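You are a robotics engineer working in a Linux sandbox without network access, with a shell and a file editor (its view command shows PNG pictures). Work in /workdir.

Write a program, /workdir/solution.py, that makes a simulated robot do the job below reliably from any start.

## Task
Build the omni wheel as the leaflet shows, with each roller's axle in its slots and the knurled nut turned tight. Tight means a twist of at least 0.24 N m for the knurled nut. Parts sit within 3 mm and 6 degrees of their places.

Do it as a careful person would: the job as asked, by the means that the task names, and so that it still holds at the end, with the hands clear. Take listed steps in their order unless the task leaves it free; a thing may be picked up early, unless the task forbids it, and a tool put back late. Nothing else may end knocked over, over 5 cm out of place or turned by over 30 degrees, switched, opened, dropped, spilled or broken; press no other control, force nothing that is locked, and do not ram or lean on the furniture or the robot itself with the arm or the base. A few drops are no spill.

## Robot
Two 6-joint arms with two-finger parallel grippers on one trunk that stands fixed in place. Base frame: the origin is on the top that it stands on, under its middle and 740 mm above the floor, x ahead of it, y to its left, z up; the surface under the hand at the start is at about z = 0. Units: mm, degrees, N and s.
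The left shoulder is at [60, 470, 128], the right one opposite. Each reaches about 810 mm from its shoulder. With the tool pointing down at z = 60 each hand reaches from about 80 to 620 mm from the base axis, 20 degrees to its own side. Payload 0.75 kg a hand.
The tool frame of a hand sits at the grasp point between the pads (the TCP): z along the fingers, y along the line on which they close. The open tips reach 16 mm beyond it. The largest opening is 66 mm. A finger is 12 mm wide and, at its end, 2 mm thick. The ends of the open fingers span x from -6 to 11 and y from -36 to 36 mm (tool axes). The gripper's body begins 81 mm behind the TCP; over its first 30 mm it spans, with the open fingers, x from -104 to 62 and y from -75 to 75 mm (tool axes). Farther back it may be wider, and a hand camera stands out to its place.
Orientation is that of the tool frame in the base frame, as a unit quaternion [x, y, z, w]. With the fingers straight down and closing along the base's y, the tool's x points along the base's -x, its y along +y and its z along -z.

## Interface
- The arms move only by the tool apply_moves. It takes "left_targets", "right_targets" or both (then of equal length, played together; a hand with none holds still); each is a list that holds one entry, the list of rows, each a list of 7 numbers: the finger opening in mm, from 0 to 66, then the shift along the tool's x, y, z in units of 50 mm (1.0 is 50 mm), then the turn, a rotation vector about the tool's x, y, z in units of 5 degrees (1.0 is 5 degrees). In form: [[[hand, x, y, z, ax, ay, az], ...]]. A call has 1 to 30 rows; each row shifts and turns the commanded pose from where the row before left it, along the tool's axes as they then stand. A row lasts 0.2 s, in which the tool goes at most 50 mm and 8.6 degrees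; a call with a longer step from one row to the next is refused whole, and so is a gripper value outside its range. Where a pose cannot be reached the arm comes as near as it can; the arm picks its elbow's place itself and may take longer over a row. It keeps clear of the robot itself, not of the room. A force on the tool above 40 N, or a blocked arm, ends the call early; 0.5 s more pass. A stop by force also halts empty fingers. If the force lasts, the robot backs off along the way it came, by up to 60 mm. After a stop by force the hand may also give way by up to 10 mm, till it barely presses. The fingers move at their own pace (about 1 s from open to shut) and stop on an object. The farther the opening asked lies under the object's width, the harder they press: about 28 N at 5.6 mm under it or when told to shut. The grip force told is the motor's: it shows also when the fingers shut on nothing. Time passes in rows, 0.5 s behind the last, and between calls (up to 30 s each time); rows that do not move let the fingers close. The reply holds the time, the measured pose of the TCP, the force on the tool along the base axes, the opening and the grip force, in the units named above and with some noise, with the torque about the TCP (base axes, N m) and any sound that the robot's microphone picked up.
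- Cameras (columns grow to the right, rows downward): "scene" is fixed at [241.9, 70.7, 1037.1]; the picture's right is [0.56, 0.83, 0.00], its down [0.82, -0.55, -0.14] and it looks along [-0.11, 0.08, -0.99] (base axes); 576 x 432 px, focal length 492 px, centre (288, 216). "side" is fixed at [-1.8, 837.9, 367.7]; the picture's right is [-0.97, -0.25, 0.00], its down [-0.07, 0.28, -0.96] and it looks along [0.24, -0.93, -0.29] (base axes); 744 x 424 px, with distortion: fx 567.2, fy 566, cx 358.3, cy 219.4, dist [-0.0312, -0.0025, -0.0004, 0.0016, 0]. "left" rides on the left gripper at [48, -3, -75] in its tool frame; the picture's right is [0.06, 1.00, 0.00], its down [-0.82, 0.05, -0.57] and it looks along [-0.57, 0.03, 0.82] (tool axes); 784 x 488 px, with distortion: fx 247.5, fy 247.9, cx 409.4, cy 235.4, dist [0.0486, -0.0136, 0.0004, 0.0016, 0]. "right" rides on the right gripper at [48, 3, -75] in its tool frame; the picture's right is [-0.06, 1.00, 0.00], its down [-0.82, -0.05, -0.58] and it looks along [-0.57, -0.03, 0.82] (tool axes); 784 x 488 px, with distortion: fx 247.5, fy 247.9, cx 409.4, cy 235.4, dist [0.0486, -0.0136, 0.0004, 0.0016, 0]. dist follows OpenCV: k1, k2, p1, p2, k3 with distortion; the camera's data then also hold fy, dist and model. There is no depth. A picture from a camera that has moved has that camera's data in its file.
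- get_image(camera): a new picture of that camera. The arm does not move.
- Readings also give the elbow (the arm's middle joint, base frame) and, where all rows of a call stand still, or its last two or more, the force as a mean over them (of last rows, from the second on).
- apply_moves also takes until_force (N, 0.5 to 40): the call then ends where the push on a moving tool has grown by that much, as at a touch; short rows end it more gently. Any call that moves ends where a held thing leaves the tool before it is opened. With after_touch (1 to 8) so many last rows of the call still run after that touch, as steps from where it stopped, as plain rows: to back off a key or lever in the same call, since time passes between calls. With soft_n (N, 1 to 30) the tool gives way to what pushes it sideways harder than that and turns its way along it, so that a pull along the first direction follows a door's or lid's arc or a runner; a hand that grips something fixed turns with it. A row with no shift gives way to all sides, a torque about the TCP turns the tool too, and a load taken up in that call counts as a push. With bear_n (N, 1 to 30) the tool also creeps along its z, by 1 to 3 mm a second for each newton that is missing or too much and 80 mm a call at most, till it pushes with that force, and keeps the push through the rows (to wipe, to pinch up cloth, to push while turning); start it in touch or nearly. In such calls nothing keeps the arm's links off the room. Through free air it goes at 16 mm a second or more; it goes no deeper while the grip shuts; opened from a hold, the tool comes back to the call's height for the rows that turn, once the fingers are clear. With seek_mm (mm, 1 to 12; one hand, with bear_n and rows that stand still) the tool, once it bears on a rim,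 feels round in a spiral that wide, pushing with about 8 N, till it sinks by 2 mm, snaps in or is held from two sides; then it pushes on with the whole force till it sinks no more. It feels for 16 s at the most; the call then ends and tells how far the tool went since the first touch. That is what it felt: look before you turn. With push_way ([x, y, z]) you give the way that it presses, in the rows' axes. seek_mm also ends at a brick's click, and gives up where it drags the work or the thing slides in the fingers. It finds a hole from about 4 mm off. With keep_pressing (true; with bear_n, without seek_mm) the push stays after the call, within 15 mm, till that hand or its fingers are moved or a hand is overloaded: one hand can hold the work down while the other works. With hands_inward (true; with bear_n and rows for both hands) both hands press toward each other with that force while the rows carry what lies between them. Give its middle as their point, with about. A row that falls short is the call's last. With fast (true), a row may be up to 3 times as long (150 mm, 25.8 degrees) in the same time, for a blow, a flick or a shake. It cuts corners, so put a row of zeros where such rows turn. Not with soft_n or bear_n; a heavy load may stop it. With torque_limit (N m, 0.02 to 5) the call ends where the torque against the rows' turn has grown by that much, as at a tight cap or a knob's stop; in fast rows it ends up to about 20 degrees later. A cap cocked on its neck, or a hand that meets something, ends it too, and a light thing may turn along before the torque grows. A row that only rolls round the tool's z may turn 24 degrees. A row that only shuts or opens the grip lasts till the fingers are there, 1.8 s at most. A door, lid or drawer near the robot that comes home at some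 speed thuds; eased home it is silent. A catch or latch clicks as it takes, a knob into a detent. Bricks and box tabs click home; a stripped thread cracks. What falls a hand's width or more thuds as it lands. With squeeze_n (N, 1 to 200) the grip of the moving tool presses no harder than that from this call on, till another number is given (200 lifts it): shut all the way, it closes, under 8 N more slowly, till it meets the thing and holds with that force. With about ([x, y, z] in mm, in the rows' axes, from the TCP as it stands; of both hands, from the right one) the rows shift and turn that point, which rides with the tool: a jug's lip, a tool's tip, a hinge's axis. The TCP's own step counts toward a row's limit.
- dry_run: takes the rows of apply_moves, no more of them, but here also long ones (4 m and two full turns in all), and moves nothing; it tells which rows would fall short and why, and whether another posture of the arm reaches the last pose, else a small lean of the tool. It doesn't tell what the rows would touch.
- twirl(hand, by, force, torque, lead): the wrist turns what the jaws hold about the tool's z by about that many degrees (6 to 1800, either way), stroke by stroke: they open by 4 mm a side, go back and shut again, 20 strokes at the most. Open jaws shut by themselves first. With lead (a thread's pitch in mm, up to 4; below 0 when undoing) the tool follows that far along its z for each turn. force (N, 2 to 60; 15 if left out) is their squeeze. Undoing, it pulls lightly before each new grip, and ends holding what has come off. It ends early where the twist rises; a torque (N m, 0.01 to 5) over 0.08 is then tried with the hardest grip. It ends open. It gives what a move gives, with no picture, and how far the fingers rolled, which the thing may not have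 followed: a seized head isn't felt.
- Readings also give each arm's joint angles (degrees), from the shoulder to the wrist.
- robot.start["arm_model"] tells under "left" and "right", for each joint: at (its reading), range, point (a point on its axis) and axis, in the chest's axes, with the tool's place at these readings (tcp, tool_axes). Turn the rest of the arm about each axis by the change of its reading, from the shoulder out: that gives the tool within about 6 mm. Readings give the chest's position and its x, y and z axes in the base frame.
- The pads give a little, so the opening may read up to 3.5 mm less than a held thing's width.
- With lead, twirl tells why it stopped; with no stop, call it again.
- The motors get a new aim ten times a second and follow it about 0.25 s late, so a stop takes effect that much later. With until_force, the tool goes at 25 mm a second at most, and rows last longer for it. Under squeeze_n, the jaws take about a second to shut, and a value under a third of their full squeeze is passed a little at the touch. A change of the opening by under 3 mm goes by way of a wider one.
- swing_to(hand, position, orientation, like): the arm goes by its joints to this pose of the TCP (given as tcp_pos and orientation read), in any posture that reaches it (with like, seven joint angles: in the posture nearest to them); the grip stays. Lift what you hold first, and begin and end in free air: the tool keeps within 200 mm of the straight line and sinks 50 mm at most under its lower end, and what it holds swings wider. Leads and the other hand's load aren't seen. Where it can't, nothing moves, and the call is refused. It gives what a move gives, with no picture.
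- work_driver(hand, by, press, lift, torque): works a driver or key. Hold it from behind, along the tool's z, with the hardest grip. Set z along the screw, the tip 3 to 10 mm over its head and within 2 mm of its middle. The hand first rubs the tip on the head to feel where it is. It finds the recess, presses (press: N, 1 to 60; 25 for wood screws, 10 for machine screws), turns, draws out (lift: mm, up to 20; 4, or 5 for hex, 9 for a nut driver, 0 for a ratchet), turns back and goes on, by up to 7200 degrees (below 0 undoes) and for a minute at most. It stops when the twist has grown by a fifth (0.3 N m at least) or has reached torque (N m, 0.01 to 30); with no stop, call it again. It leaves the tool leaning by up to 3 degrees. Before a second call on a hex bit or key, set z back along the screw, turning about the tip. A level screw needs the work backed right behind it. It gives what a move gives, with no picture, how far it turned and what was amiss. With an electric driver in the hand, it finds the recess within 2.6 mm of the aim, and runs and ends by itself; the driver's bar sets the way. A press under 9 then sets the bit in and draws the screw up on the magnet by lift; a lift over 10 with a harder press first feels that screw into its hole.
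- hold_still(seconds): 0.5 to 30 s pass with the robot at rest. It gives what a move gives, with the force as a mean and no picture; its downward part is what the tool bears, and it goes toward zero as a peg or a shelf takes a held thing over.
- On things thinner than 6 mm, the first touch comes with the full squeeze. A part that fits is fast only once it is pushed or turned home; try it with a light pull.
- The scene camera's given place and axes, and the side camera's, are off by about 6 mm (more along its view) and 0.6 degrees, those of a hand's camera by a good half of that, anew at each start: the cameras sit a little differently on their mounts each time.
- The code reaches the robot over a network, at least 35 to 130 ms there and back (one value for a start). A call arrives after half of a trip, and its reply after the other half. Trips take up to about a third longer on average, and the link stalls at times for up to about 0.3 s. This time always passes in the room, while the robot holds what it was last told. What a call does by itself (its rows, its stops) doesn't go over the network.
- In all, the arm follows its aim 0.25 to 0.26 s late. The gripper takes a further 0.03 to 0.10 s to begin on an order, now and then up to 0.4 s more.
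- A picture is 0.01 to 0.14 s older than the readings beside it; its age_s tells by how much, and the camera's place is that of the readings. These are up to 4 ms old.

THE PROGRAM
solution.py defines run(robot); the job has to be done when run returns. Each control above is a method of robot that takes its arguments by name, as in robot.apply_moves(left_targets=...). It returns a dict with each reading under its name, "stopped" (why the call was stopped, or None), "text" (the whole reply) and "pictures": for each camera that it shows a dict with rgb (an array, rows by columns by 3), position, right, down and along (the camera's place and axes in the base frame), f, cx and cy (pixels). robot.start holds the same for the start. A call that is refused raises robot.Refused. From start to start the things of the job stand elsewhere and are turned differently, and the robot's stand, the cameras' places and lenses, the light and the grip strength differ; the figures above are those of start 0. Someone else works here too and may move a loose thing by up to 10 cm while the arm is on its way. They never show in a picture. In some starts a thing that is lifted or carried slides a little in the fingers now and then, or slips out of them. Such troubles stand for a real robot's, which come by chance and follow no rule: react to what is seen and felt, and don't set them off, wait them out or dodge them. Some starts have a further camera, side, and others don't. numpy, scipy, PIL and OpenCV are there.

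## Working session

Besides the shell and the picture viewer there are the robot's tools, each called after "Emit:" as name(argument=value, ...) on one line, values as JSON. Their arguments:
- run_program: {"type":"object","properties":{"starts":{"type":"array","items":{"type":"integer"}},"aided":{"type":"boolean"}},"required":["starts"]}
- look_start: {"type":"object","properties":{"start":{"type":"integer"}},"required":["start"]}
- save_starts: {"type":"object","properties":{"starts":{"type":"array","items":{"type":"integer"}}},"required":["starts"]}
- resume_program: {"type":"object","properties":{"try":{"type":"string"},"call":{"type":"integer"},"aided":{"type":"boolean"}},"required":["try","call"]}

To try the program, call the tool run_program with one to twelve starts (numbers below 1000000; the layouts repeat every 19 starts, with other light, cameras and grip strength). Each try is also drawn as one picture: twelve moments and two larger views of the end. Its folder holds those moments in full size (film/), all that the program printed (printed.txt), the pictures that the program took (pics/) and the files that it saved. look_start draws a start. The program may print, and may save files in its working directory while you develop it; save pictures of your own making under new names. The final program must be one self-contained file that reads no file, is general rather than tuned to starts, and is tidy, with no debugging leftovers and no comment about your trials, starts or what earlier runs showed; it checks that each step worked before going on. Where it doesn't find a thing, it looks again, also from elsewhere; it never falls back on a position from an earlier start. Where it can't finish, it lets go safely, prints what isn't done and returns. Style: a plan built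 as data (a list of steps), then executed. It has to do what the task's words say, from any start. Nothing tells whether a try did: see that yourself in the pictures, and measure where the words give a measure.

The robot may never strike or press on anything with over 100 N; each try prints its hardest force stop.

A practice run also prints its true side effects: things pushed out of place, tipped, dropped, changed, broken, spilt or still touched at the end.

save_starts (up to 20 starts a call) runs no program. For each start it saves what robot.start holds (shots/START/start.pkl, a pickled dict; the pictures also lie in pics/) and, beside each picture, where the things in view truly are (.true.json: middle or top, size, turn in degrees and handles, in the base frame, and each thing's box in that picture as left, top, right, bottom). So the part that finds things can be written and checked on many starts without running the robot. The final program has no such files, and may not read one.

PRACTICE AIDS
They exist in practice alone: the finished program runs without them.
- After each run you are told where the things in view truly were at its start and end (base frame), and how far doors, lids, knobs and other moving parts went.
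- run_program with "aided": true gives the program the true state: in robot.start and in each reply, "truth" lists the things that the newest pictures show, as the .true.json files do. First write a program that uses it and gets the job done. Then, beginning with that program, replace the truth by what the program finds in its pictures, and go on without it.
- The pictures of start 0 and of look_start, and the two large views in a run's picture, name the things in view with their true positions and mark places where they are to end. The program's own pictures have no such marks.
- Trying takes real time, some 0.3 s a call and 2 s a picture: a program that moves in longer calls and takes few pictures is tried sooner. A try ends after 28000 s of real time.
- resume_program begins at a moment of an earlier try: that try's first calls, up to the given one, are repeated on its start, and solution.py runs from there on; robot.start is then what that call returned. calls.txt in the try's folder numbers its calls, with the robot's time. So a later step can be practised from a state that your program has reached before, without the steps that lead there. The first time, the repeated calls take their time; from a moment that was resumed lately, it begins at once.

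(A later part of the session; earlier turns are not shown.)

```bash
cd /workdir && cat src/a_geometry.py src/b_vision.py
```

```text
"""Builds the omni wheel of the leaflet: lower hub, six rollers, upper hub, knurled nut.

The arms' readings are some millimetres and degrees off, so every part is placed by sight:
shape models are fitted to the hand cameras' pictures, which gives each part's pose relative
to the fingers.  Lengths are in mm, angles in degrees, poses are 4 x 4 matrices.
"""
import itertools
import math
from collections import namedtuple

import cv2
import numpy as np
from scipy.optimize import least_squares
from scipy.spatial.transform import Rotation

# ---------------------------------------------------------------------------- poses

UP = np.array([0.0, 0.0, 1.0])
DOWN = np.diag([-1.0, 1.0, -1.0])


def rx(deg):
    c, s = math.cos(math.radians(deg)), math.sin(math.radians(deg))
    return np.array([[1, 0, 0], [0, c, -s], [0, s, c]])


def ry(deg):
    c, s = math.cos(math.radians(deg)), math.sin(math.radians(deg))
    return np.array([[c, 0, s], [0, 1, 0], [-s, 0, c]])


def rz(deg):
    c, s = math.cos(math.radians(deg)), math.sin(math.radians(deg))
    return np.array([[c, -s, 0], [s, c, 0], [0, 0, 1]])


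def pose(turn=None, place=(0, 0, 0)):
    T = np.eye(4)
    if turn is not None:
        T[:3, :3] = turn
    T[:3, 3] = place
    return T


def shift(x=0.0, y=0.0, z=0.0):
    return pose(None, (x, y, z))


def inv(T):
    return pose(T[:3, :3].T, -T[:3, :3].T @ T[:3, 3])


def carry(T, points):
    return np.asarray(points) @ T[:3, :3].T + T[:3, 3]


def from_six(v):
    """Pose from a shift and a rotation vector."""
    return pose(Rotation.from_rotvec(v[3:6], degrees=True).as_matrix(), v[:3])


def to_six(T):
    return np.r_[T[:3, 3], Rotation.from_matrix(T[:3, :3]).as_rotvec(degrees=True)]


def norm(v):
    return float(np.linalg.norm(v))


def wrap(deg, period=360.0):
    return (deg + period / 2) % period - period / 2


def heading(T):
    return math.degrees(math.atan2(T[1, 0], T[0, 0]))


def tilt(T):
    return math.degrees(math.acos(min(1.0, abs(T[2, 2]))))


def flat(T, z=0.0):
    """The pose laid level at height z."""
    return pose(rz(heading(T)), (T[0, 3], T[1, 3], z))


def apart(A, B):
    """Distance between two poses as seen from above."""
    return norm(A[:2, 3] - B[:2, 3])


def turn_between(A, B):
    return norm(to_six(inv(A) @ B)[3:])


def ramp(values, low, high):
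    return np.clip((values - low) / (high - low), 0, 1).astype(np.float32)


# ---------------------------------------------------------------------------- kinematics

SIGN = {"left": -1.0, "right": 1.0}
UPPER_ARM, ELBOW_CRANK = math.hypot(60, 300), math.degrees(math.atan2(60, 300))
FOREARM, HAND = 300.0, 199.8
JOINT_LOW = np.array([-165.0, -100.0, 40.0, -70.0, 14.0, -160.0])
JOINT_HIGH = np.array([165.0, 66.0, 171.0, 70.0, 120.0, 160.0])


def shoulder(side):
    return np.array([60.0, -470.0 * SIGN[side], 128.0])


def forward(side, q):
    """Tool pose for six joint angles."""
    s = SIGN[side]
    swing = rz(s * q[0])
    elbow = shoulder(side) + swing @ ry(q[1] + ELBOW_CRANK)[:, 2] * UPPER_ARM
    fore = swing @ ry(q[1] + q[2])
    turn = fore @ rz(s * q[3]) @ ry(q[4]) @ rz(s * q[5])
    return pose(turn, elbow + fore[:, 2] * FOREARM + turn[:, 2] * HAND)


def inverse(side, T):
    """Joint angles (elbow up) for a tool pose; beyond reach the arm comes out stretched."""
    s = SIGN[side]
    w = T[:3, 3] - T[:3, 2] * HAND - shoulder(side)
    swing = math.degrees(math.atan2(w[1], w[0]))
    c = float(np.clip((w @ w - UPPER_ARM ** 2 - FOREARM ** 2) / (2 * UPPER_ARM * FOREARM), -1, 1))
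    bend = math.acos(c)
    lean = math.atan2(math.hypot(w[0], w[1]), w[2]) - math.atan2(FOREARM * math.sin(bend), UPPER_ARM + FOREARM * c)
    lift, elbow = math.degrees(lean) - ELBOW_CRANK, math.degrees(bend) + ELBOW_CRANK
    M = (rz(swing) @ ry(lift + elbow)).T @ T[:3, :3]
    wrist = np.degrees([s * math.atan2(M[1, 2], M[0, 2]), math.acos(np.clip(M[2, 2], -1, 1)),
                        s * math.atan2(M[2, 1], -M[2, 0])])
    return np.r_[s * swing, lift, elbow, wrist]


def reaches(side, T, spare=0.0):
    q = inverse(side, T)
    return bool((q > JOINT_LOW + spare).all() and (q < JOINT_HIGH - spare).all())


def to_polar(side, T):
    """A pose as swing and radius about the shoulder, height, two leans and the hand's roll."""
    x, y = T[:2, 3] - shoulder(side)[:2]
    swing = math.degrees(math.atan2(y, x))
    turn = Rotation.from_matrix((rz(swing) @ DOWN).T @ T[:3, :3]).as_euler("XYZ", degrees=True)
    return np.r_[swing, math.hypot(x, y), T[2, 3], turn]


def from_polar(side, polar):
    swing, radius, z, a, b, roll = polar
    place = shoulder(side) * [1, 1, 0] + rz(swing) @ [radius, 0, z]
    return pose(rz(swing) @ DOWN @ rx(a) @ ry(b) @ rz(roll), place)


# ---------------------------------------------------------------------------- pictures

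def sample(image, uv):
    uv = np.asarray(uv, np.float32)
    return cv2.remap(image, uv[..., 0], uv[..., 1], cv2.INTER_LINEAR, borderMode=cv2.BORDER_REPLICATE)


def disc(size):
    return cv2.getStructuringElement(cv2.MORPH_ELLIPSE, (size, size))


class Picture:
    """A picture with its lens, its camera's pose and a map for each colour of the job."""

    def __init__(self, data, camera=None):
        self.image = data["rgb"].astype(np.float32)
        self.size = np.array(self.image.shape[1::-1])
        self.focal = np.array([data["f"], data.get("fy", data["f"])])
        self.centre = np.array([data["cx"], data["cy"]])
        self.lens = np.array(data.get("dist", np.zeros(5)), float)
        if camera is None:
            axes = np.array([data["right"], data["down"], data["along"]]).T
            camera = pose(Rotation.from_matrix(axes).as_matrix(), data["position"])
        self.camera = camera
        self.hidden = np.zeros(self.image.shape[:2], np.uint8)
        smooth = cv2.GaussianBlur(self.image, (0, 0), 0.7)
        pixels = smooth[::4, ::4].reshape(-1, 3)
        level = pixels.mean(1)
        grey = (level > 0.55 * np.percentile(level, 90)) & (np.ptp(pixels, axis=1) < 0.3 * level)
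        balanced = smooth / np.median(pixels[grey] if grey.any() else pixels + 1, 0)
        red, green, blue = np.log(balanced + 0.05).transpose(2, 0, 1)
        light = balanced.max(2).astype(np.float32)
        colour = ramp(np.abs(blue - red), 0.2, 0.5)
        warm, yellow = ramp(red - blue, 0.25, 0.75), ramp((green - blue) / np.maximum(red - blue, 0.1), 0.62, 0.7)
        dark = ramp(light, 0.68, 0.48)
        self.maps = {"blue": ramp(blue - red, 0.08, 0.38), "orange": warm * (1 - yellow), "yellow": warm * yellow,
                     "black": dark * (1 - colour), "light": light,
                     "cream": ramp((red + green) / 2 - blue, 0.03, 0.09) * (1 - warm) * (1 - dark)}
        self.blackness = (-2.0 * np.log(light + 0.05) - colour).astype(np.float32)

    def pixel(self, points):
        """Pixels of points given in the camera's frame."""
        depth = np.maximum(points[..., 2], 1.0)
        x, y = points[..., 0] / depth, points[..., 1] / depth
        r2 = x * x + y * y
        k1, k2, p1, p2, k3 = self.lens
        r = np.minimum(r2, 4.0)
        gain = 1 + r * (k1 + r * (k2 + r * k3))
        return np.stack([x * gain + 2 * p1 * x * y + p2 * (r2 + 2 * x * x),
                         y * gain + 2 * p2 * x * y + p1 * (r2 + 2 * y * y)], -1) * self.focal + self.centre

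    def project(self, points):
        """Pixels of points in the room, and whether each lies in the picture."""
        local = carry(inv(self.camera), points)
        uv = self.pixel(local)
        return uv, (uv >= 0).all(-1) & (uv <= self.size - 1).all(-1) & (local[..., 2] > 5)

    def at(self, points, *names):
        """Whether a grid of points in the room is in free view, and these maps' values there."""
        uv, seen = self.project(points)
        seen &= sample(self.hidden, uv) == 0
        return [seen] + [sample(self.maps[name], uv) * seen for name in names]

    def hide(self, shape, T, margin=1):
        """Leaves out of all fits what the shape covers at the pose T."""
        self.hidden |= cv2.dilate(shape.mask(self, inv(self.camera) @ T), np.ones((2 * margin + 1,) * 2, np.uint8))


# ---------------------------------------------------------------------------- shapes

class Loft:
    """A solid spanned by rings of equally many corners, each running counter-clockwise."""

    def __init__(self, rings):
        self.corners = V = np.asarray(rings, float)
        W = np.roll(V, -1, 1)
        self.normals = np.cross(W[1:] - V[:-1], V[1:] - W[:-1])
        self.middles = (V[1:] + V[:-1] + W[1:] + W[:-1]) / 4
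        self.caps = [-np.cross(V[0], W[0]).sum(0), np.cross(V[-1], W[-1]).sum(0)]

    def moved(self, T):
        return Loft(carry(T, self.corners))

    def facing(self, eye):
        return np.einsum("ijk,ijk->ij", self.normals, eye - self.middles) > 0

    def rim(self, eye):
        """Both ends of the edges that part faces turned to the eye from faces turned away."""
        V, front = self.corners, self.facing(eye)
        count = V.shape[1]
        caps = [np.full(count, normal @ (eye - V[i, 0]) > 0) for normal, i in zip(self.caps, (0, -1))]
        bands = np.vstack([caps[0], front, caps[1]])
        i, j = np.nonzero(bands[1:] != bands[:-1])
        k, m = np.nonzero(front != np.roll(front, 1, 1))
        a, b = np.vstack([V[i, j], V[k + 1, m]]), np.vstack([V[i, (j + 1) % count], V[k, m]])
        keep = np.r_[bands[1:][i, j], front[k, m]][:, None]
        return np.where(keep, a, b), np.where(keep, b, a)

    def paint(self, picture, T, mask):
        uv = np.round(np.clip(picture.pixel(carry(T, self.corners)), -3000, 3000) * 16).astype(np.int32)
        nxt = np.roll(uv, -1, 1)
        for quad in np.stack([uv[:-1], nxt[:-1], nxt[1:], uv[1:]], 2)[self.facing(inv(T)[:3, 3])]:
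            cv2.fillConvexPoly(mask, quad, 1, cv2.LINE_8, 4)
        for cap in (uv[0], uv[-1]):
            cv2.fillPoly(mask, [cap], 1, cv2.LINE_8, 4)


def ring(xy, z):
    return np.c_[xy, np.full(len(xy), z)]


def prism(xy, low, high):
    return Loft([ring(xy, low), ring(xy, high)])


def circle(radius, count=36, start=0.0):
    angles = np.radians(start + np.arange(count) * 360.0 / count)
    return radius * np.c_[np.cos(angles), np.sin(angles)]


def oblong(x, y):
    return np.array([[-x, -y], [x, -y], [x, y], [-x, y]], float)


def star(half_gap):
    """Outline of a hub from one side of the gap that opens along +x."""
    half = np.array(half_gap, float)
    start = math.asin(half[-1, 1] / HUB_RADIUS)
    angles = np.linspace(start, math.pi / 3 - start, 6)
    sector = np.vstack([half[::-1] * [1, -1], half, HUB_RADIUS * np.c_[np.cos(angles), np.sin(angles)]])
    return np.vstack([sector @ rz(60 * k)[:2, :2].T for k in range(6)])


class Shape:
    """The solids whose outline is fitted, further ones that only hide it, and its colour."""

    def __init__(self, colour, solids, others=()):
        self.colour, self.solids, self.others = colour, list(solids), list(others)

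    def mask(self, picture, T):
        """Pixels covered by the shape at the pose T in the camera's frame."""
        mask = np.zeros(picture.size[::-1], np.uint8)
        for solid in self.solids + self.others:
            solid.paint(picture, T, mask)
        return mask


HUB_RADIUS, BOSS_RADIUS, NUT_RADIUS, NUT_HEIGHT, ROLLER_RADIUS, SLOT_RADIUS = 61.0, 22.0, 17.0, 15.0, 11.5, 52.0
# Heights in the built wheel: the axles, the undersides of the upper hub and of the nut, the bolt's end.
AXLE_HEIGHT, UPPER_SEAT, NUT_SEAT, BOLT_TOP = 12.0, 16.0, 36.0, 46.0
GAP = [(25.0, 8.52), (38.5, 15.83)]
SLOT = [(49.6, 15.83), (49.6, 22.7), (54.4, 22.7), (54.4, 15.83)]
ALONG_X = pose(np.array([[0.0, 0, 1], [1, 0, 0], [0, 1, 0]]))

LOWER_HUB = Shape("blue", [prism(star(GAP), 0, 10), prism(star(GAP + SLOT), 10, 14.6)],
                  [prism(circle(14, 6, 30), 14, 23), prism(circle(6.3, 16), 23, BOLT_TOP)])
UPPER_HUB = Shape("orange", [prism(star(GAP), 0, 8.0), prism(circle(BOSS_RADIUS, 48), 8.0, 18.8)])
NUT = Shape("yellow", [Loft([ring(circle(NUT_RADIUS - bevel, 48), z)
                             for bevel, z in ((1, 0), (0, 1), (0, NUT_HEIGHT - 1), (1, NUT_HEIGHT))])])
ROLLER = Shape("black", [Loft([ring(circle(ROLLER_RADIUS - 1.8 * t * t, 40), 15 * t)
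                               for t in np.linspace(-1, 1, 7)]).moved(ALONG_X)],
               [prism(circle(2.4, 12), -22, 22).moved(ALONG_X)])
HOLDER = Shape("cream", [prism(oblong(64, 66), 0, 5)], [prism(oblong(52, 54), 5, 21)])
SHEET = pose(np.array([[0.0, 0, -1], [-1, 0, 0], [0, 1, 0]]) @ rx(-28))
LEAFLET = Shape("cream", [prism(oblong(214, 153) + [0, 149], -2, 0).moved(SHEET)])
TIP = 16.0


def slot(k):
    """Where the k-th roller belongs, in the lower hub's frame."""
    return pose(rz(60 * k)) @ pose(rz(90), (SLOT_RADIUS, 0, AXLE_HEIGHT))


def with_rollers(shape, slots, z=0.0):
    """The shape, whose underside lies z above the lower hub's, as hidden by the rollers in these slots."""
    body = Loft([ring(circle(radius, 12), x) for x, radius in ((-16, 10.6), (0, 12.5), (16, 10.6))])
    seats = [shift(z=-z) @ slot(k) @ ALONG_X for k in slots]
    return Shape(shape.colour, shape.solids, shape.others + [body.moved(T) for T in seats])


WHEEL = with_rollers(UPPER_HUB, range(6), UPPER_SEAT)


def fingers(opening):
    """The fingers in the tool's frame; only their ends have a true outline."""
    tip = TIP, [(-1.93, 0), (8, 0), (8, 1.67), (-1.93, 1.67)]
    middle = -20, [(-14.7, 3.46), (12, 3.46), (15.22, 17.24), (-6.7, 17.24)]
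    root = -52, [(-28, 4), (17, 4), (22, 34), (-28, 34)]
    carriage = [(-36, 14), (21.5, 14), (21.5, 44), (-36, 44)]

    def lofts(*sections):
        return [Loft([ring((np.array(xy) + [0, opening / 2])[::side] * [1, side], z) for z, xy in sections])
                for side in (1, -1)]

    return Shape("black", lofts(middle, tip), lofts(root, middle) + lofts((-68, carriage), (-36, carriage)))


# ---------------------------------------------------------------------------- fitting shapes to pictures

def outline(picture, T, shape, spacing=2.5):
    """Points of the shape's visible outline, with their pixels and outward directions."""
    a, b = (np.vstack(part) for part in zip(*(solid.rim(inv(T)[:3, 3]) for solid in shape.solids)))
    length = np.linalg.norm(picture.pixel(carry(T, a)) - picture.pixel(carry(T, b)), axis=1)
    ends = np.cumsum(np.minimum(length, 150.0))
    marks = np.arange(spacing / 2, ends[-1], spacing)
    edge = np.searchsorted(ends, marks)
    points = b[edge] + (a - b)[edge] * ((ends[edge] - marks) / np.minimum(length[edge], 150.0))[:, None]
    uv = picture.pixel(carry(T, points))
    along = picture.pixel(carry(T, points + 0.01 * (b - a)[edge])) - uv
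    out = along[:, ::-1] * [-1, 1] / (np.linalg.norm(along, axis=1, keepdims=True) + 1e-12)

    def covered(mask, distance):
        at = np.clip(np.round(uv + distance * out).astype(int), 0, picture.size - 1)
        return mask[at[:, 1], at[:, 0]] > 0

    own = shape.mask(picture, T)
    keep = (uv > 4).all(1) & (uv < picture.size - 5).all(1) & ~covered(own, 1.8) & ~covered(own, 3.5)
    keep &= ~(covered(picture.hidden, -2.5) | covered(picture.hidden, 0) | covered(picture.hidden, 2.5))
    return points[keep], uv[keep], out[keep]


def find_edges(picture, colour, uv, out, reach):
    """How far along each direction the colour ends, and whether it was seen to end."""
    steps = np.arange(-reach - 3, reach + 3.01, 0.5)
    grid = uv[:, None] + steps[None, :, None] * out[:, None]
    across = (out[:, ::-1] * [-1, 1])[:, None]
    rgb = sum(sample(picture.image, grid + k * across) for k in (-1, 0, 1)) / 3
    slope = np.pad(np.linalg.norm(rgb[:, 2:] - rgb[:, :-2], axis=2), ((0, 0), (1, 1)))
    inside = sample(picture.maps[colour], grid)
    level = sample(picture.blackness, grid) if colour == "black" else inside
    drop = np.pad(np.minimum(level[:, :-8] - level[:, 8:], 1) * (inside[:, :-8] > 0.45), ((0, 0), (4, 4)))
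    peak = (slope >= np.roll(slope, 1, 1)) & (slope > np.roll(slope, -1, 1)) & (drop > 0.4)
    score = peak * drop * np.sqrt(np.minimum(slope, 25)) * np.exp(-0.5 * (steps / (0.8 * reach)) ** 2)
    rows, best = np.arange(len(uv)), score.argmax(1).clip(1, len(steps) - 2)
    before, top, after = (slope[rows, best + k] for k in (-1, 0, 1))
    return steps[best] + 0.25 * (before - after) / np.minimum(before - 2 * top + after, -1e-6), score[rows, best] > 0


class Fit:
    """A shape's pose in the room; how many outline points agree, what share they are, how sure the pose is."""

    def __init__(self, T, count=0, share=0.0, spread=None):
        self.pose, self.count, self.share = T, count, share
        self.spread = np.full(6, np.inf) if spread is None else spread

    def good(self, count, share):
        return self.count >= count and self.share >= share


def fit_shape(picture, shape, guess, doubt, reaches=(10, 7, 4, 3, 2), prior=None):
    """Moves the shape from the guess till its outline lies on the picture's edges.

    doubt: how far the shape may lie from the prior (else the guess), along and about its own axes.
    """
    T = inv(picture.camera) @ guess
    anchor = inv(inv(picture.camera) @ (guess if prior is None else prior))
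    stiffness = 1 / np.asarray(doubt, float) ** 2
    for reach in reaches:
        points, uv, out = outline(picture, T, shape)
        total = len(points)
        if total < 8:
            return Fit(guess)
        offset, seen = find_edges(picture, shape.colour, uv, out, reach)
        if seen.sum() < 8:
            return Fit(guess)
        points, edges, out = points[seen], (uv + out * offset[:, None])[seen], out[seen]
        noise = max(reach / 5, 0.4)
        for _ in range(4):
            uv = picture.pixel(carry(T, points))
            miss = ((edges - uv) * out).sum(1)
            J = np.stack([((picture.pixel(carry(T @ probe, points)) - uv) * out).sum(1) for probe in PROBES], 1) * 100
            weight = 1 / (noise * (1 + (miss / (1.5 * noise)) ** 2)) ** 2
            H = J.T @ (J * weight[:, None]) + np.diag(stiffness)
            T = T @ from_six(np.linalg.solve(H, J.T @ (weight * miss) - stiffness * to_six(anchor @ T)))
    count = int((np.abs(miss) < 0.9).sum())
    return Fit(picture.camera @ T, count, count / total, np.sqrt(np.diag(np.linalg.inv(H))))


PROBES = [from_six(0.01 * axis) for axis in np.eye(6)]


def fit_near(picture, shape, guess, doubt, slack):
    """Fits an outline that lies within slack of the guess; from afar, height and tilt are taken as guessed."""
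    distance = norm(picture.camera[:3, 3] - guess[:3, 3])
    if distance > 450:
        doubt = np.array(doubt) * [1, 1, 0, 0, 0, 1] + 0.01
    reach = float(np.clip(slack * picture.focal[0] / distance, 3, 14))
    return fit_shape(picture, shape, guess, doubt, np.round(np.geomspace(reach, 2, 2 + int(reach ** 0.5))))


def best_guess(picture, shape, guess, others):
    """Of the poses `others`, all near the guess, the one whose outline best parts the colour from the rest."""
    points, _, out = outline(picture, inv(picture.camera) @ guess, shape, 4.0)
    if not len(points):
        return guess
    uv = picture.project(np.stack([carry(T, points) for T in others]))[0]
    colour = picture.maps[shape.colour]
    return others[int((sample(colour, uv - 2.5 * out) - sample(colour, uv + 2.5 * out)).sum(1).argmax())]
```

```bash
cd /workdir && cat src/c_search.py src/d_room.py
```

```text
# ---------------------------------------------------------------------------- finding things

CELL = 2.0
TABLE_MIDDLE, TABLE_REACH = (260.0, 0.0), 460.0
# The leaflet's figures: place on the sheet, half width, half height, colour.
FIGURES = [(-136, 198, 54, 46, "blue"), (138, 207, 42, 36, "orange"), (-136, 42, 58, 30, "orange"),
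           (0, 73, 60, 50, "orange"), (138, 66, 52, 52, "orange")]


def floor_grid(middle, reach, z, cell=CELL):
    span = np.arange(-int(reach / cell), int(reach / cell) + 1) * cell
    x, y = np.meshgrid(middle[0] + span, middle[1] + span)
    return np.stack([x, y, np.full_like(x, z)], -1)


def filled(corners, half, cell=CELL):
    """A polygon as a square mask with its origin in the middle."""
    mask = np.zeros((2 * half + 1,) * 2, np.uint8)
    return cv2.fillPoly(mask, [np.round((corners / cell + half) * 16).astype(np.int32)], 1, cv2.LINE_8, 4)


def match_outline(picture, colour, corners, z, yaws, middle, reach):
    """Level pose and score (1 at best) of the outline that fits the colour best within reach of middle."""
    half = int(np.linalg.norm(corners, axis=1).max() / CELL) + 5
    floor = floor_grid(middle, reach + half * CELL, z)
    seen, top, black = picture.at(floor, colour, "black")
    rest = (1 - top) * (1 - 0.7 * black) * seen
    best = (None, -np.inf)
    for yaw in yaws:
        turned = (corners @ rz(yaw)[:2, :2].T).astype(np.float32)
        inner = filled(turned, half)
        outer = cv2.dilate(filled(cv2.convexHull(turned), half), disc(9)) > cv2.dilate(inner, disc(3))
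        score = (cv2.matchTemplate(top - 0.5 * rest, inner.astype(np.float32), cv2.TM_CCORR)
                 - cv2.matchTemplate(top, outer.astype(np.float32), cv2.TM_CCORR)) / inner.sum()
        _, value, _, (i, j) = cv2.minMaxLoc(score)
        if value > best[1]:
            best = (pose(rz(yaw), floor[j + half, i + half] * [1, 1, 0]), value)
    return best


def find_hub(picture, shape, middle, reach, z=0.0):
    """Fit of a hub whose underside lies about z above the table."""
    top = z + shape.solids[0].corners[-1, 0, 2]
    guess, score = match_outline(picture, shape.colour, star(GAP), top, range(0, 60, 4), middle, reach)
    if score < 0.2:
        return None
    fit = fit_near(picture, shape, shift(z=z) @ guess, (15, 15, 15, 6, 6, 6), 9)
    return fit if fit.good(30, 0.5) else None


def find_holder(picture, middle, reach):
    """Fit of the roller holder, with its x along the rails."""
    guess, score = match_outline(picture, "cream", oblong(65, 65), 5, range(0, 90, 5), middle, reach)
    if score < 0.3:
        return None
    seen, light = picture.at(carry(guess, floor_grid((0, 0), 48, 12, 1.0)), "light")
    across, along = (np.abs(np.diff(cv2.medianBlur(light, 3), axis=axis))[~np.diff(seen, axis=axis)].sum()
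                     for axis in (0, 1))
    fit = fit_near(picture, HOLDER, guess @ pose(rz(0 if across > along else 90)), (6, 6, 3, 0.5, 0.5, 4), 7)
    return fit if fit.good(30, 0.45) else None


def lumps(mask, floor, least):
    """Middles of the mask's lumps that are at least so wide, widest first."""
    depth = cv2.GaussianBlur(cv2.distanceTransform(mask.astype(np.uint8), cv2.DIST_L2, 5), (0, 0), 1.5) * CELL
    places = []
    while depth.max() > least / 2 and len(places) < 40:
        j, i = np.unravel_index(depth.argmax(), depth.shape)
        places.append(floor[j, i])
        cv2.circle(depth, (int(i), int(j)), int(20 / CELL), 0, -1)
    return places


def wide_patches(mask, width):
    """The parts of a mask that span more than this width."""
    _, labels, stats, _ = cv2.connectedComponentsWithStats(mask.astype(np.uint8))
    return (stats[:, 2:4].max(1) * CELL > width)[labels] & mask


def find_rollers(picture, middle, reach):
    """Fits of the rollers within reach of middle, best first."""
    floor = floor_grid(middle, reach + 30, 13.0)
    seen, light, black = picture.at(floor, "light", "black")
    light[~seen] = np.median(light[seen]) if seen.any() else 1.0
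    dark = (light < 0.6 * cv2.morphologyEx(light, cv2.MORPH_CLOSE, disc(27))) & (black > 0.3)
    fits = [max((fit_near(picture, ROLLER, pose(rz(yaw), place), (8, 8, 4, 0.01, 4, 25), 5) for yaw in range(0, 180, 45)),
                key=lambda fit: fit.count) for place in lumps(dark & ~wide_patches(dark, 150), floor, 12)]
    kept = []
    for fit in sorted(fits, key=lambda fit: -fit.share):
        if fit.good(6, 0.5) and all(apart(fit.pose, other.pose) > 15 for other in kept):
            kept.append(fit)
    return kept


def find_nut(picture, middle, reach, z=0.0):
    """Fit of the nut, whose underside lies about z above the table."""
    floor = floor_grid(middle, reach + 60, z + NUT_HEIGHT / 2)
    yellow = picture.at(floor, "yellow")[1] > 0.4
    yellow = cv2.morphologyEx((yellow & ~wide_patches(yellow, 75)).astype(np.uint8), cv2.MORPH_CLOSE, disc(9))
    fits = [fit_near(picture, NUT, shift(x, y, z), (10, 10, 8, 2, 2, 0.01), 6) for x, y, _ in lumps(yellow, floor, 16)]
    return max((fit for fit in fits if fit.good(8, 0.45)), key=lambda fit: fit.share, default=None)


def find_bin(picture):
    """Points along the edge of the table's area that the yellow bin may stand on."""
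    reach = TABLE_REACH + 200
    floor = floor_grid(TABLE_MIDDLE, reach, 0.0)
    foot = picture.at(floor, "yellow")[1] > 0.4
    foot = cv2.morphologyEx(wide_patches(foot, 75).astype(np.uint8), cv2.MORPH_CLOSE, disc(25))
    seen, yellow, black = picture.at(floor_grid(TABLE_MIDDLE, reach, 60.0), "yellow", "black")
    area = cv2.morphologyEx(foot & (~seen | (yellow + black > 0.4)), cv2.MORPH_OPEN, disc(7))
    edges = cv2.findContours(area, cv2.RETR_EXTERNAL, cv2.CHAIN_APPROX_NONE)[0]
    return [floor[j, i, :2] for edge in edges for i, j in edge[::9, 0]]


def find_leaflet(picture):
    """Pose of the middle of the leaflet's foot, from the colours of its figures."""
    marks = []
    for u, v, wide, high, colour in FIGURES:
        marks += [(u + x * wide, v + y * high, colour) for radius in (0.35, 0.85) for x, y in circle(radius, 9)]
        marks += [(u + x * (wide + 10), v + y * (high + 10), "paper") for x, y in circle(1, 12)]
    points = carry(SHEET, [(u, v, 0) for u, v, _ in marks])
    inked = {name: cv2.GaussianBlur(picture.maps[name], (0, 0), 2.0) for name in ("blue", "orange")}
    inked["paper"] = -(inked["blue"] + inked["orange"])
    names = np.array([name for _, _, name in marks])

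    def best_around(x, y, yaw, spans, steps):
        best = (-np.inf,)
        places = floor_grid((x, y), spans[0], 0.0, steps[0]).reshape(-1, 1, 3)
        for turn in yaw + np.arange(-spans[1], spans[1] + 0.1, steps[1]):
            uv, seen = picture.project(places + points @ rz(turn).T)
            score = sum((sample(ink, uv[:, names == name]) * seen[:, names == name]).sum(1) for name, ink in inked.items())
            best = max(best, (score.max(), *places[score.argmax(), 0, :2], turn))
        return best

    score, x, y, yaw = best_around(*best_around(450, 0, 0, (250, 24), (10, 6))[1:], (12, 6), (2, 1.5))
    return pose(rz(yaw), (x, y, 0)) if score > 22 else None


# ---------------------------------------------------------------------------- keeping clear

def balls(points, radius):
    """Obstacles are heaps of balls: rows of x, y, z and radius."""
    return np.c_[np.reshape(points, (-1, 3)), np.full(np.size(points) // 3, radius)]


def rod(start, end, radius):
    return balls(np.linspace(start, end, math.ceil(1.5 * norm(np.subtract(end, start)) / radius) + 1), radius)


def drum(middle, radius, top, ball):
    xy = circle(radius - ball, math.ceil(6 * radius / ball)) + middle
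    return balls([ring(xy, z) for z in np.arange(top - ball, -ball, -1.3 * ball)], ball)


def slab(corners, top, ball):
    cell = ball / 2
    half = int(np.abs(corners).max() / cell) + 3
    inside = cv2.erode(filled(corners, half, cell), disc(5))[::2, ::2] > 0
    return balls(floor_grid((0, 0), (half + 0.5) * cell, top - ball, cell)[::2, ::2][inside], ball)


def placed(heap, T):
    return np.c_[carry(T, heap[:, :3]), heap[:, 3]]


def arm_base(side):
    x, y, _ = shoulder(side)
    return np.vstack([drum((x, y), 108, 11, 6), drum((x, y), 76, 86, 14), drum((x, y), 54, 184, 16),
                      placed(slab(oblong(66, 60), 56, 16), shift(x - 132, y))])


ROBOT_BALLS = np.vstack([drum((0, 0), 56, 54, 10), drum((0, 0), 51, 70, 10), drum((0, 0), 39, 108, 12),
                         rod((0, 0, 105), (-96, 0, 400), 24), arm_base("left"), arm_base("right")])
LEAFLET_BALLS = placed(balls([(u, v, -8) for u in np.linspace(-204, 204, 18) for v in np.linspace(5, 292, 13)], 20), SHEET)
HOLDER_BALLS = np.vstack([slab(oblong(64, 66), 5, 4)] + [
    heap for y in (-51, -12.5, 12.5, 51)
    for heap in (rod((-49, y, 14), (49, y, 14), 3.2), balls([(x, y, 18) for x in (-49, -38, -5.5, 5.5, 38, 49)], 3.6))])

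# A finger by sections along the tool's z (lowest x, highest x, thickness), and the boxes of the hand's body.
FINGER = {-68: (-36, 26, 44), -36: (-36, 22, 44), -20: (-15, 15.2, 17.3), TIP: (-2, 8, 1.7)}
HAND_BOXES = [((-34, 27), (0, 80), (-100, -66)), ((20, 63), (0, 16), (-88, -62)),
              ((-112, -25), (0, 26), (-138, -86)), ((-37, 37), (0, 37), (-245, -100))]
FAR = 30.0


def clearance(T, opening, obstacles, load=None):
    """Least gap, up to FAR, between obstacles and the hand at the pose T; load: radius and depth of what it holds."""
    x, y, z = carry(inv(T), obstacles[:, :3]).T
    near = (z - obstacles[:, 3] < 45 + FAR) & (np.hypot(x, y) - obstacles[:, 3] < 115 + FAR)
    x, y, z, radius = x[near], np.abs(y[near]), z[near], obstacles[near, 3]

    def beyond(values, span):
        return np.maximum(np.maximum(span[0] - values, values - span[1]), 0) ** 2

    low, high, thick = (np.interp(z, list(FINGER), column) for column in zip(*FINGER.values()))
    boxes = HAND_BOXES + [((low, high), (opening / 2, opening / 2 + thick), (min(FINGER), TIP))]
    squares = [beyond(x, box[0]) + beyond(y, box[1]) + beyond(z, box[2]) for box in boxes]
    if load:
        squares.append(beyond(np.hypot(x, y), (0, load[0])) + beyond(z, (0, load[1])))
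    return float(np.min(np.sqrt(np.min(squares, 0)) - radius, initial=FAR))


def lowest_tip(T, opening):
    return carry(T, [(x, y * (opening / 2 + 1.7), TIP) for x in (-2, 8) for y in (-1, 1)])[:, 2].min()


def leg(side, start, end):
    """Poses, one to a row, between two polar poses; it starts and ends gently."""
    change = np.abs(end - start)
    way = math.hypot(math.radians(change[0]) * max(start[1], end[1]), norm(change[1:3]))
    turn = math.hypot(abs(end[0] - start[0] - end[5] + start[5]), norm(change[3:5]))
    count = math.ceil(max(way / 42, turn / 7.8, change[0] / 8))
    steps = np.r_[0.4, np.ones(count), 0.6, 0.25]
    return [from_polar(side, start + (end - start) * part) for part in np.cumsum(steps) / steps.sum()]


def route(side, start, goal, gap):
    """Legs from start to goal that keep clear: directly, or else higher up and nearer the shoulder."""
    a, b = to_polar(side, start), to_polar(side, goal)
    wanted = min(14.0, gap(start) - 1.5, gap(goal) - 1.5)

    def via(polar, radius, z):
        return np.r_[polar[0], np.clip(polar[1], 200, radius), z, 0, 0, polar[5]]

    ways = [[a, b]] + [[a, via(a, radius, z), via(b, radius, z), b] for z in (max(a[2], b[2]), max(a[2], b[2], 210))
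                       for radius in (440, 330, 220)]
    best = (-np.inf, None)
    for way in ways:
        legs = [leg(side, p, q) for p, q in zip(way, way[1:]) if np.abs(q - p).max() > 0.5]
        least = min((gap(T) if reaches(side, T, -6) else -FAR for poses in legs for T in poses), default=FAR)
        if least >= wanted:
            return legs
        best = max(best, (least, legs), key=lambda entry: entry[0])
    if best[0] < min(wanted, 0) - 2:
        raise Setback("there is no clear way for the %s hand" % side)
    return best[1]


# ---------------------------------------------------------------------------- the parts and how they can be held

Hold = namedtuple("Hold", "cost tool opening width")
Kind = namedtuple("Kind", "name shape balls rest load holds floor")
LEANS = {0: 0, 15: 4, -15: 4, 30: 5, -30: 5}


def holds(middle, width, turns, openings, depths, places, leans=LEANS):
    """Tool poses in a part's frame; each choice is a table of values and what they cost."""
    return [Hold(turns[turn] + leans[lean] + openings[opening] + depths[depth] + places[place],
                 pose(rz(turn) @ DOWN @ ry(lean), (0, 0, middle)) @ shift(*place, depth - TIP), opening, width)
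            for turn, lean, opening, depth, place in itertools.product(turns, leans, openings, depths, places)]


ANY_TURN = dict.fromkeys(range(0, 360, 15), 0)
ROLLER_HOLDS = (holds(0, 23, {0: 0, 180: 0, 15: 3, -15: 3, 165: 3, 195: 3}, {37: 0, 31: 0.6, 27: 1.6}, {8: 0, 4: 1.2},
                      {(-3, 0): 0, (-3, 1): 0.4, (-3, -1): 0.4, (-7.5, 0): 1.5, (1.5, 0): 1.5})
                + holds(0, 44, {90: 4, 270: 4}, {56: 0, 50: 1}, {6.5: 0, 4: 1}, {(-3, 0): 0}))
ROLLER_BALLS = np.vstack([balls([(x, 0, 0) for x in (-4, 0, 4)], 11.5), rod((-20, 0, 0), (20, 0, 0), 2.2),
                          placed(balls([ring(circle(7.2, 12), z) for z in (-12, -8, 8, 12)], 3.2), ALONG_X)])
A_ROLLER = Kind("roller", ROLLER, ROLLER_BALLS, ROLLER_RADIUS, (25, 21), ROLLER_HOLDS, -9.5)
A_LOWER_HUB = Kind("lower hub", LOWER_HUB, np.vstack([slab(star(GAP), 15, 3), balls((0, 0, 10), 14),
                                                      rod((0, 0, 24), (0, 0, 40), 6.5)]), 0.0, (62, 42),
                   holds(36, 12, ANY_TURN, {32: 0}, {10: 0}, {(-2.5, 0): 0}, {0: 0}), 24)
AN_UPPER_HUB = Kind("upper hub", UPPER_HUB, np.vstack([slab(star(GAP), 8.5, 3), slab(circle(BOSS_RADIUS), 19.5, 5)]),
                    0.0, (64, 27), holds(14, 44, ANY_TURN, {60: 0}, {3.5: 0, 1.5: 2}, {(-2.5, 0): 0}), 9.5)
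A_NUT = Kind("nut", NUT, drum((0, 0), NUT_RADIUS, NUT_HEIGHT, 6), 0.0, (18, 20),
             holds(7.5, 34, ANY_TURN, {50: 0, 42: 1}, {4.5: 0, 2: 2}, {(-0.5, 0): 0}), 2)
A_HOLDER = Kind("holder", HOLDER, HOLDER_BALLS, 0.0, None, [], 0)


class Part:
    """A thing on the table and where it was last seen."""

    def __init__(self, kind, T):
        self.kind, self.pose = kind, T
```

```bash
cd /workdir && cat src/e_arm.py; cat dev/u.py dev/tdet.py dev/mont.py
```

```text
# ---------------------------------------------------------------------------- one arm

MOUNT = {"left": from_six([48.0, -3.1, -74.7, -28.1, -26.45, 83.6]),
         "right": from_six([48.0, 2.7, -74.0, -26.85, -28.53, 90.19])}
WIDE = 66.0
# Per joint: the lead of the command at which it rests, the play of its friction, its give in degrees per N m.
LEAD_MIDDLE = np.array([0.0, -0.8, 0.15, 0.0, -0.17, 0.0])
LEAD_PLAY = np.array([0.18, 1.15, 0.3, 0.2, 0.25, 0.2])
GIVE = np.array([0.0, 0.36, 0.22, 0.0, 1.3, 0.0])
RESTING = np.array([0.03, 0.06, 0.05, 0.07, 0.07, 0.15])


class Setback(Exception):
    """A step did not go as meant."""


class Arm:
    """One arm with its hand camera.

    Poses given to it are true ones: the errors of the joints' readings (`offsets`) and of the
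    camera's mount are learnt from pictures.  Friction holds each joint until its command leads
    it by some angle, so long moves add these angles and fine ones are corrected as they go.
    """

    def __init__(self, robot, side):
        self.robot, self.side = robot, side
        self.mount, self.mount_known = MOUNT[side], False
        self.offsets = np.zeros(6)
        self.load = self.held = None
        self.read(robot.start)
        self.restart()
        self.grip = min(self.opening, WIDE)

    def read(self, reply):
        """Takes the readings; the TCP's reading refines the coarser ones of the joints."""
        self.reply = reply
        self.told = pose(Rotation.from_quat(reply[self.side + "_orientation"]).as_matrix(),
                         reply[self.side + "_tcp_pos"])
        q = np.delete(np.array(reply[self.side + "_joint angles"], float), 2)
        self.q = q + np.linalg.pinv(self.slopes(q)) @ (self.told[:3, 3] - forward(self.side, q)[:3, 3])
        self.opening = reply[self.side + "_opening"]
        self.twist = -reply[self.side + "_ft_torque"][2] * self.told[2, 2]

    def slopes(self, q):
        """How far the TCP goes for a degree of each joint."""
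        place = forward(self.side, q)[:3, 3]
        return np.stack([forward(self.side, q + 0.01 * e)[:3, 3] - place for e in np.eye(6)], 1) * 100

    def restart(self):
        """After a stop the robot takes the measured pose as the commanded one."""
        self.command = self.told
        self.aim = self.q.copy()

    def resume(self):
        """Commands the pose the arm is in, so that the rows start from a known one again."""
        T, q = self.told, self.q
        try:
            self.read(self.robot.swing_to(hand=self.side, position=T[:3, 3].tolist(),
                                          orientation=Rotation.from_matrix(T[:3, :3]).as_quat().tolist(),
                                          like=list(self.reply[self.side + "_joint angles"])))
        except self.robot.Refused:
            pass
        self.command, self.aim = T, q

    @property
    def pose(self):
        return forward(self.side, self.q + self.offsets)

    @property
    def roll(self):
        return SIGN[self.side] * self.q[5]

    def joints(self, T):
        return inverse(self.side, T) - self.offsets

    def look(self):
        data = self.robot.get_image(camera=self.side)["pictures"][self.side]
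        picture = Picture(data, self.pose @ self.mount)
        picture.hide(fingers(self.opening), self.pose)
        return picture

    def rows(self, aims):
        """Rows that lead the commanded pose through these joint angles."""
        rows = []
        for aim in aims:
            start = self.command
            whole = to_six(inv(start) @ forward(self.side, aim))
            parts = max(1, math.ceil(norm(whole[:3]) / 48), math.ceil(norm(whole[3:]) / 8.4))
            for k in range(1, parts + 1):
                T = start @ from_six(whole * k / parts)
                step = to_six(inv(self.command) @ T)
                rows.append([float(self.grip)] + (step[:3] / 50).tolist() + (step[3:] / 5).tolist())
                self.command = T
            self.aim = np.array(aim)
        return rows

    def still(self, count=1):
        return [[float(self.grip)] + [0.0] * 6 for _ in range(count)]

    def play(self, rows, **limits):
        """Sends rows and tells whether they ended at a torque limit; any other stop is a setback."""
        for i in range(0, len(rows), 30):
            self.read(self.robot.apply_moves(**{self.side + "_targets": [rows[i:i + 30]]}, **limits))
            if self.reply["stopped"]:
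                self.restart()
                if limits and "torque" in self.reply["stopped"]:
                    return True
                raise Setback(self.reply["stopped"])
        return False

        self.grip = min(opening, WIDE)
        self.play(self.still())

    def follow(self, path, rest=0):
        """Moves through joint angles, one to a row, leading each joint by its friction."""
        path = np.vstack([self.q, path])
        lead, aims = self.aim - self.q, []
        for i in range(1, len(path)):
            ahead = path[min(i + 2, len(path) - 1)] - path[i - 1]
            resting = np.clip(lead, LEAD_MIDDLE - LEAD_PLAY, LEAD_MIDDLE + LEAD_PLAY)
            wanted = np.where(np.abs(ahead) > RESTING, LEAD_MIDDLE + np.sign(ahead) * LEAD_PLAY, resting)
            if i == 1 and np.abs(wanted - lead).max() > 0.5:
                aims += [path[0] + lead + (wanted - lead) * part for part in (0.6, 0.9)]
            lead = wanted
            aims.append(path[i] + lead)
        self.play(self.rows(aims) + self.still(rest))

    def line(self, target, step):
        """Joint angles along the straight way to a pose."""
        start = self.pose
        whole = to_six(inv(start) @ target)
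        count = max(1, math.ceil(norm(whole[:3]) / step), math.ceil(norm(whole[3:]) / min(step, 8.0)))
        return np.array([self.joints(start @ from_six(whole * k / count)) for k in range(1, count + 1)])

    def glide(self, target, step, rest=0):
        """A straight move."""
        self.follow(self.line(target, step), rest)

    def creep(self, path):
        """A short move through joint angles that leaves the joints' leads as they are."""
        self.play(self.rows(path + self.aim - self.q))

    def miss(self, target):
        """Where the TCP is in the target's frame."""
        return (inv(target) @ self.pose)[:3, 3]

    def nudge(self, target, height=0.0, gain=0.7):
        """Creeps to this height over the target, mending that share of the sideways miss."""
        x, y, _ = (1 - gain) * self.miss(target)
        self.creep(self.line(target @ shift(x, y, -height), 2.0))

    def home_in(self, target, height, sideways, lengthways, tries=3):
        """Nudges till the miss is within these bounds; tells whether it is."""
        for i in range(tries + 1):
            x, y, z = self.miss(target)
            if math.hypot(x, y) < sideways and abs(z + height) < lengthways:
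                return True
            if i < tries:
                self.nudge(target, height, 0.9)
        return False

    def back_off(self, slowly, then):
        """Draws the hand back along its fingers, first slowly."""
        start = self.pose
        self.glide(start @ shift(z=-slowly), 4)
        if not self.load:
            self.grip = WIDE
        self.glide(start @ shift(z=-slowly - then), 15, rest=1)

    def press(self, force):
        """Adds so many newtons to the hand's downward push, through the joints' give."""
        change = -force * GIVE * np.degrees(self.slopes(self.q)[2]) / 1000
        self.play(self.rows([self.aim + change * k / 3 for k in (1, 2, 3)]))

    def turn(self, by, step=24.0, rest=0, **limits):
        """Rolls the hand about its fingers, clockwise as seen from behind."""
        count = max(1, math.ceil(abs(by) / step))
        self.command = self.command @ pose(rz(by))
        self.aim = self.aim + [0, 0, 0, 0, 0, SIGN[self.side] * by]
        return self.play([[float(self.grip), 0, 0, 0, 0, 0, by / count / 5]] * count + self.still(rest), **limits)

    def calibrate_mount(self):
        """Finds how the camera sits from the open fingers' ends."""
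        picture, tool, shape = self.look(), self.pose, fingers(self.opening)
        picture.hidden[:] = 0
        picture.hide(Shape("black", shape.others), tool, 12)
        others = [tool @ pose(None, self.mount[:3, :3] @ (x, y, z)) for z in np.arange(-12, 12.1, 3)
                  for x in np.arange(-9, 9.1, 1) for y in np.arange(-9, 9.1, 1)]
        guess = best_guess(picture, shape, tool, others)
        fit = fit_shape(picture, shape, guess, (4, 4, 5, 0.3, 0.3, 0.3), (6, 4, 3, 2), tool)
        if fit.good(90, 0.7):
            self.mount, self.mount_known = inv(fit.pose) @ picture.camera, True


def calibrate_joints(arms, views):
    """Finds the joints' offsets from views (arm, readings, pose in the tool's frame) of one hub lying still.

    Returns the hub's pose; raises a setback where the views do not agree.
    """
    arm, q, seen = views[0]
    first = flat(forward(arm.side, q + arm.offsets) @ seen)

    def split(x):
        return dict(zip(arms, x[:12].reshape(2, 6))), first @ from_six([x[12], x[13], 0, 0, 0, x[14]])

    def misses(x):
        offsets, hub = split(x)
        rows = np.array([to_six(inv(hub) @ like(forward(arm.side, q + offsets[arm]) @ seen, hub))
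                         for arm, q, seen in views])
        return np.r_[(rows / (0.3, 0.3, 0.25, 0.6, 0.6, 0.15)).ravel(), x[:12] / np.tile((1, 0.7, 0.8, 3, 2, 3.5), 2)]

    solved = least_squares(misses, np.r_[arms[0].offsets, arms[1].offsets, 0, 0, 0])
    if np.abs(solved.fun).max() > 6:
        raise Setback("the views of the lower hub do not agree")
    offsets, hub = split(solved.x)
    for arm in arms:
        arm.offsets = offsets[arm]
    return hub


def like(hub, other):
    """A hub's pose, turned by whole sixths to lie nearest the other."""
    return max((hub @ pose(rz(60 * k)) for k in range(6)), key=lambda T: T[:3, 0] @ other[:3, 0])


import sys, pickle, glob, json, time
sys.path.insert(0,'/workdir/dev')
from lib import *
np.set_printoptions(precision=2, suppress=True, linewidth=190)
def draw(pic, items, sc=2, crop=None, gamma=0.8):
    im = (255*(pic.image/255.)**gamma).astype(np.uint8)[..., ::-1].copy()
    im = cv2.resize(im, None, fx=sc, fy=sc, interpolation=cv2.INTER_CUBIC)
    cols=[(0,255,0),(0,0,255),(255,255,0),(255,0,255),(0,255,255)]
    for k,it in enumerate(items):
        shape, T = it[:2]
        p, uv, out = outline(pic, inv(pic.camera)@T, shape)
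        for u in uv: cv2.circle(im, tuple(np.round(((u+.5)*sc-.5)).astype(int)), 0 if sc<3 else 1, cols[k%5], -1)
    if crop: im = im[crop[1]*sc:crop[3]*sc, crop[0]*sc:crop[2]*sc]
    return im
def tile(ims, cols):
    h=max(i.shape[0] for i in ims); w=max(i.shape[1] for i in ims)
    ims=[np.pad(i,((0,h-i.shape[0]),(0,w-i.shape[1]),(0,0))) for i in ims]
    while len(ims)%cols: ims.append(ims[0]*0)
    return np.vstack([np.hstack(ims[i:i+cols]) for i in range(0,len(ims),cols)])
def truth(st):
    th={}
    for f in glob.glob(f'/workdir/shots/{st}/pics/*.true.json'):
        for t in json.load(open(f))['things']: th[(t['name'],tuple(t['centre']))]=t
    return list(th.values())
from u import *
def report(tag,data,th):
    t0=time.time()
    p=Picture(data)
    g=lambda n:[t for t in th if t['name']==n]
    lf=find_leaflet(p)
    t=g('leaflet')[0]; a=t['yaw']+90; foot=np.array(t['centre'][:2])-96*rz(a)[:2,0]
    if lf is not None: p.hide(LEAFLET,lf,2)
    h=find_hub(p,LOWER_HUB,TABLE_MIDDLE,TABLE_REACH); u=find_hub(p,UPPER_HUB,TABLE_MIDDLE,TABLE_REACH)
    off=h.pose[:2,3]-g('lower hub')[0]['centre'][:2] if h and g('lower hub') else np.zeros(2)
    e=lambda f,n:(np.round(f.pose[:2,3]-off-g(n)[0]['centre'][:2]).astype(int).tolist() if g(n) else 'noT',round(f.share,2)) if f else None
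    n=find_nut(p,TABLE_MIDDLE,TABLE_REACH)
    ho=find_holder(p,TABLE_MIDDLE,TABLE_REACH)
    rs=find_rollers(p,TABLE_MIDDLE,TABLE_REACH)
    b=find_bin(p)
    out=[]
    for f in rs:
        d=[norm(f.pose[:2,3]-off-t['centre'][:2]) for t in g('roller')]; k=int(np.argmin(d))
        out.append('%d/%d/%.2f'%(d[k],wrap(heading(f.pose)-g('roller')[k]['yaw'],180),f.share) if d[k]<20 else 'FALSE(%d,%d)%.2f'%(*f.pose[:2,3],f.share))
    print(tag,'off',np.round(off),'leaf',None if lf is None else (np.round(lf[:2,3]-off-foot),round(heading(lf)-a)),'low',h and round(h.share,2),'up',e(u,'upper hub'),'nut',e(n,'knurled nut'),
      'holder',None if ho is None else (np.round(ho[:2,3]-off-g('roller holder')[0]['centre'][:2]),round(wrap(heading(ho)-g('roller holder')[0]['yaw']-90,180))),'bin',len(b) and (np.round(np.min(b,0)-off),[(t['centre'][0]-118,t['centre'][1]-75) for t in g('parts bin')]),'%.1fs'%(time.time()-t0))
    print('     ',len(g('roller')),' '.join(out))
if __name__=='__main__':
  for st in (19,20,21,22,24,25,27,29,31,34):
    L=pickle.load(open(f'../runs/023_start{st}/log.pkl','rb'))
    report(st,L[0][2],L[0][7]+[t for t in truth(st%19) if t['name'] not in [k['name'] for k in L[0][7]]])
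import sys, cv2, numpy as np
# usage: mont.py out cols scale [x0,y0,x1,y1] files...
out, cols, sc = sys.argv[1], int(sys.argv[2]), float(sys.argv[3]); fs = sys.argv[4:]
crop=None; gamma=1
while fs[0][0] in 'cg' and fs[0][1]=='=':
    if fs[0][0]=='c': crop=[int(v) for v in fs[0][2:].split(',')]
    else: gamma=float(fs[0][2:])
    fs=fs[1:]
ims=[]
for f in fs:
    im=cv2.imread(f)
    if crop: im=im[crop[1]:crop[3],crop[0]:crop[2]]
    if gamma!=1: im=(255*(im/255.)**gamma).astype(np.uint8)
    im=cv2.resize(im,None,fx=sc,fy=sc,interpolation=cv2.INTER_CUBIC if sc>1 else cv2.INTER_AREA)
    cv2.putText(im,f.split('/')[-1][:-4],(3,14),0,.5,(0,255,0),1); ims.append(im)
h=max(i.shape[0] for i in ims); w=max(i.shape[1] for i in ims)
ims=[np.pad(i,((0,h-i.shape[0]),(0,w-i.shape[1]),(0,0))) for i in ims]
while len(ims)%cols: ims.append(ims[0]*0)
cv2.imwrite(out,np.vstack([np.hstack(ims[i:i+cols]) for i in range(0,len(ims),cols)]))
```

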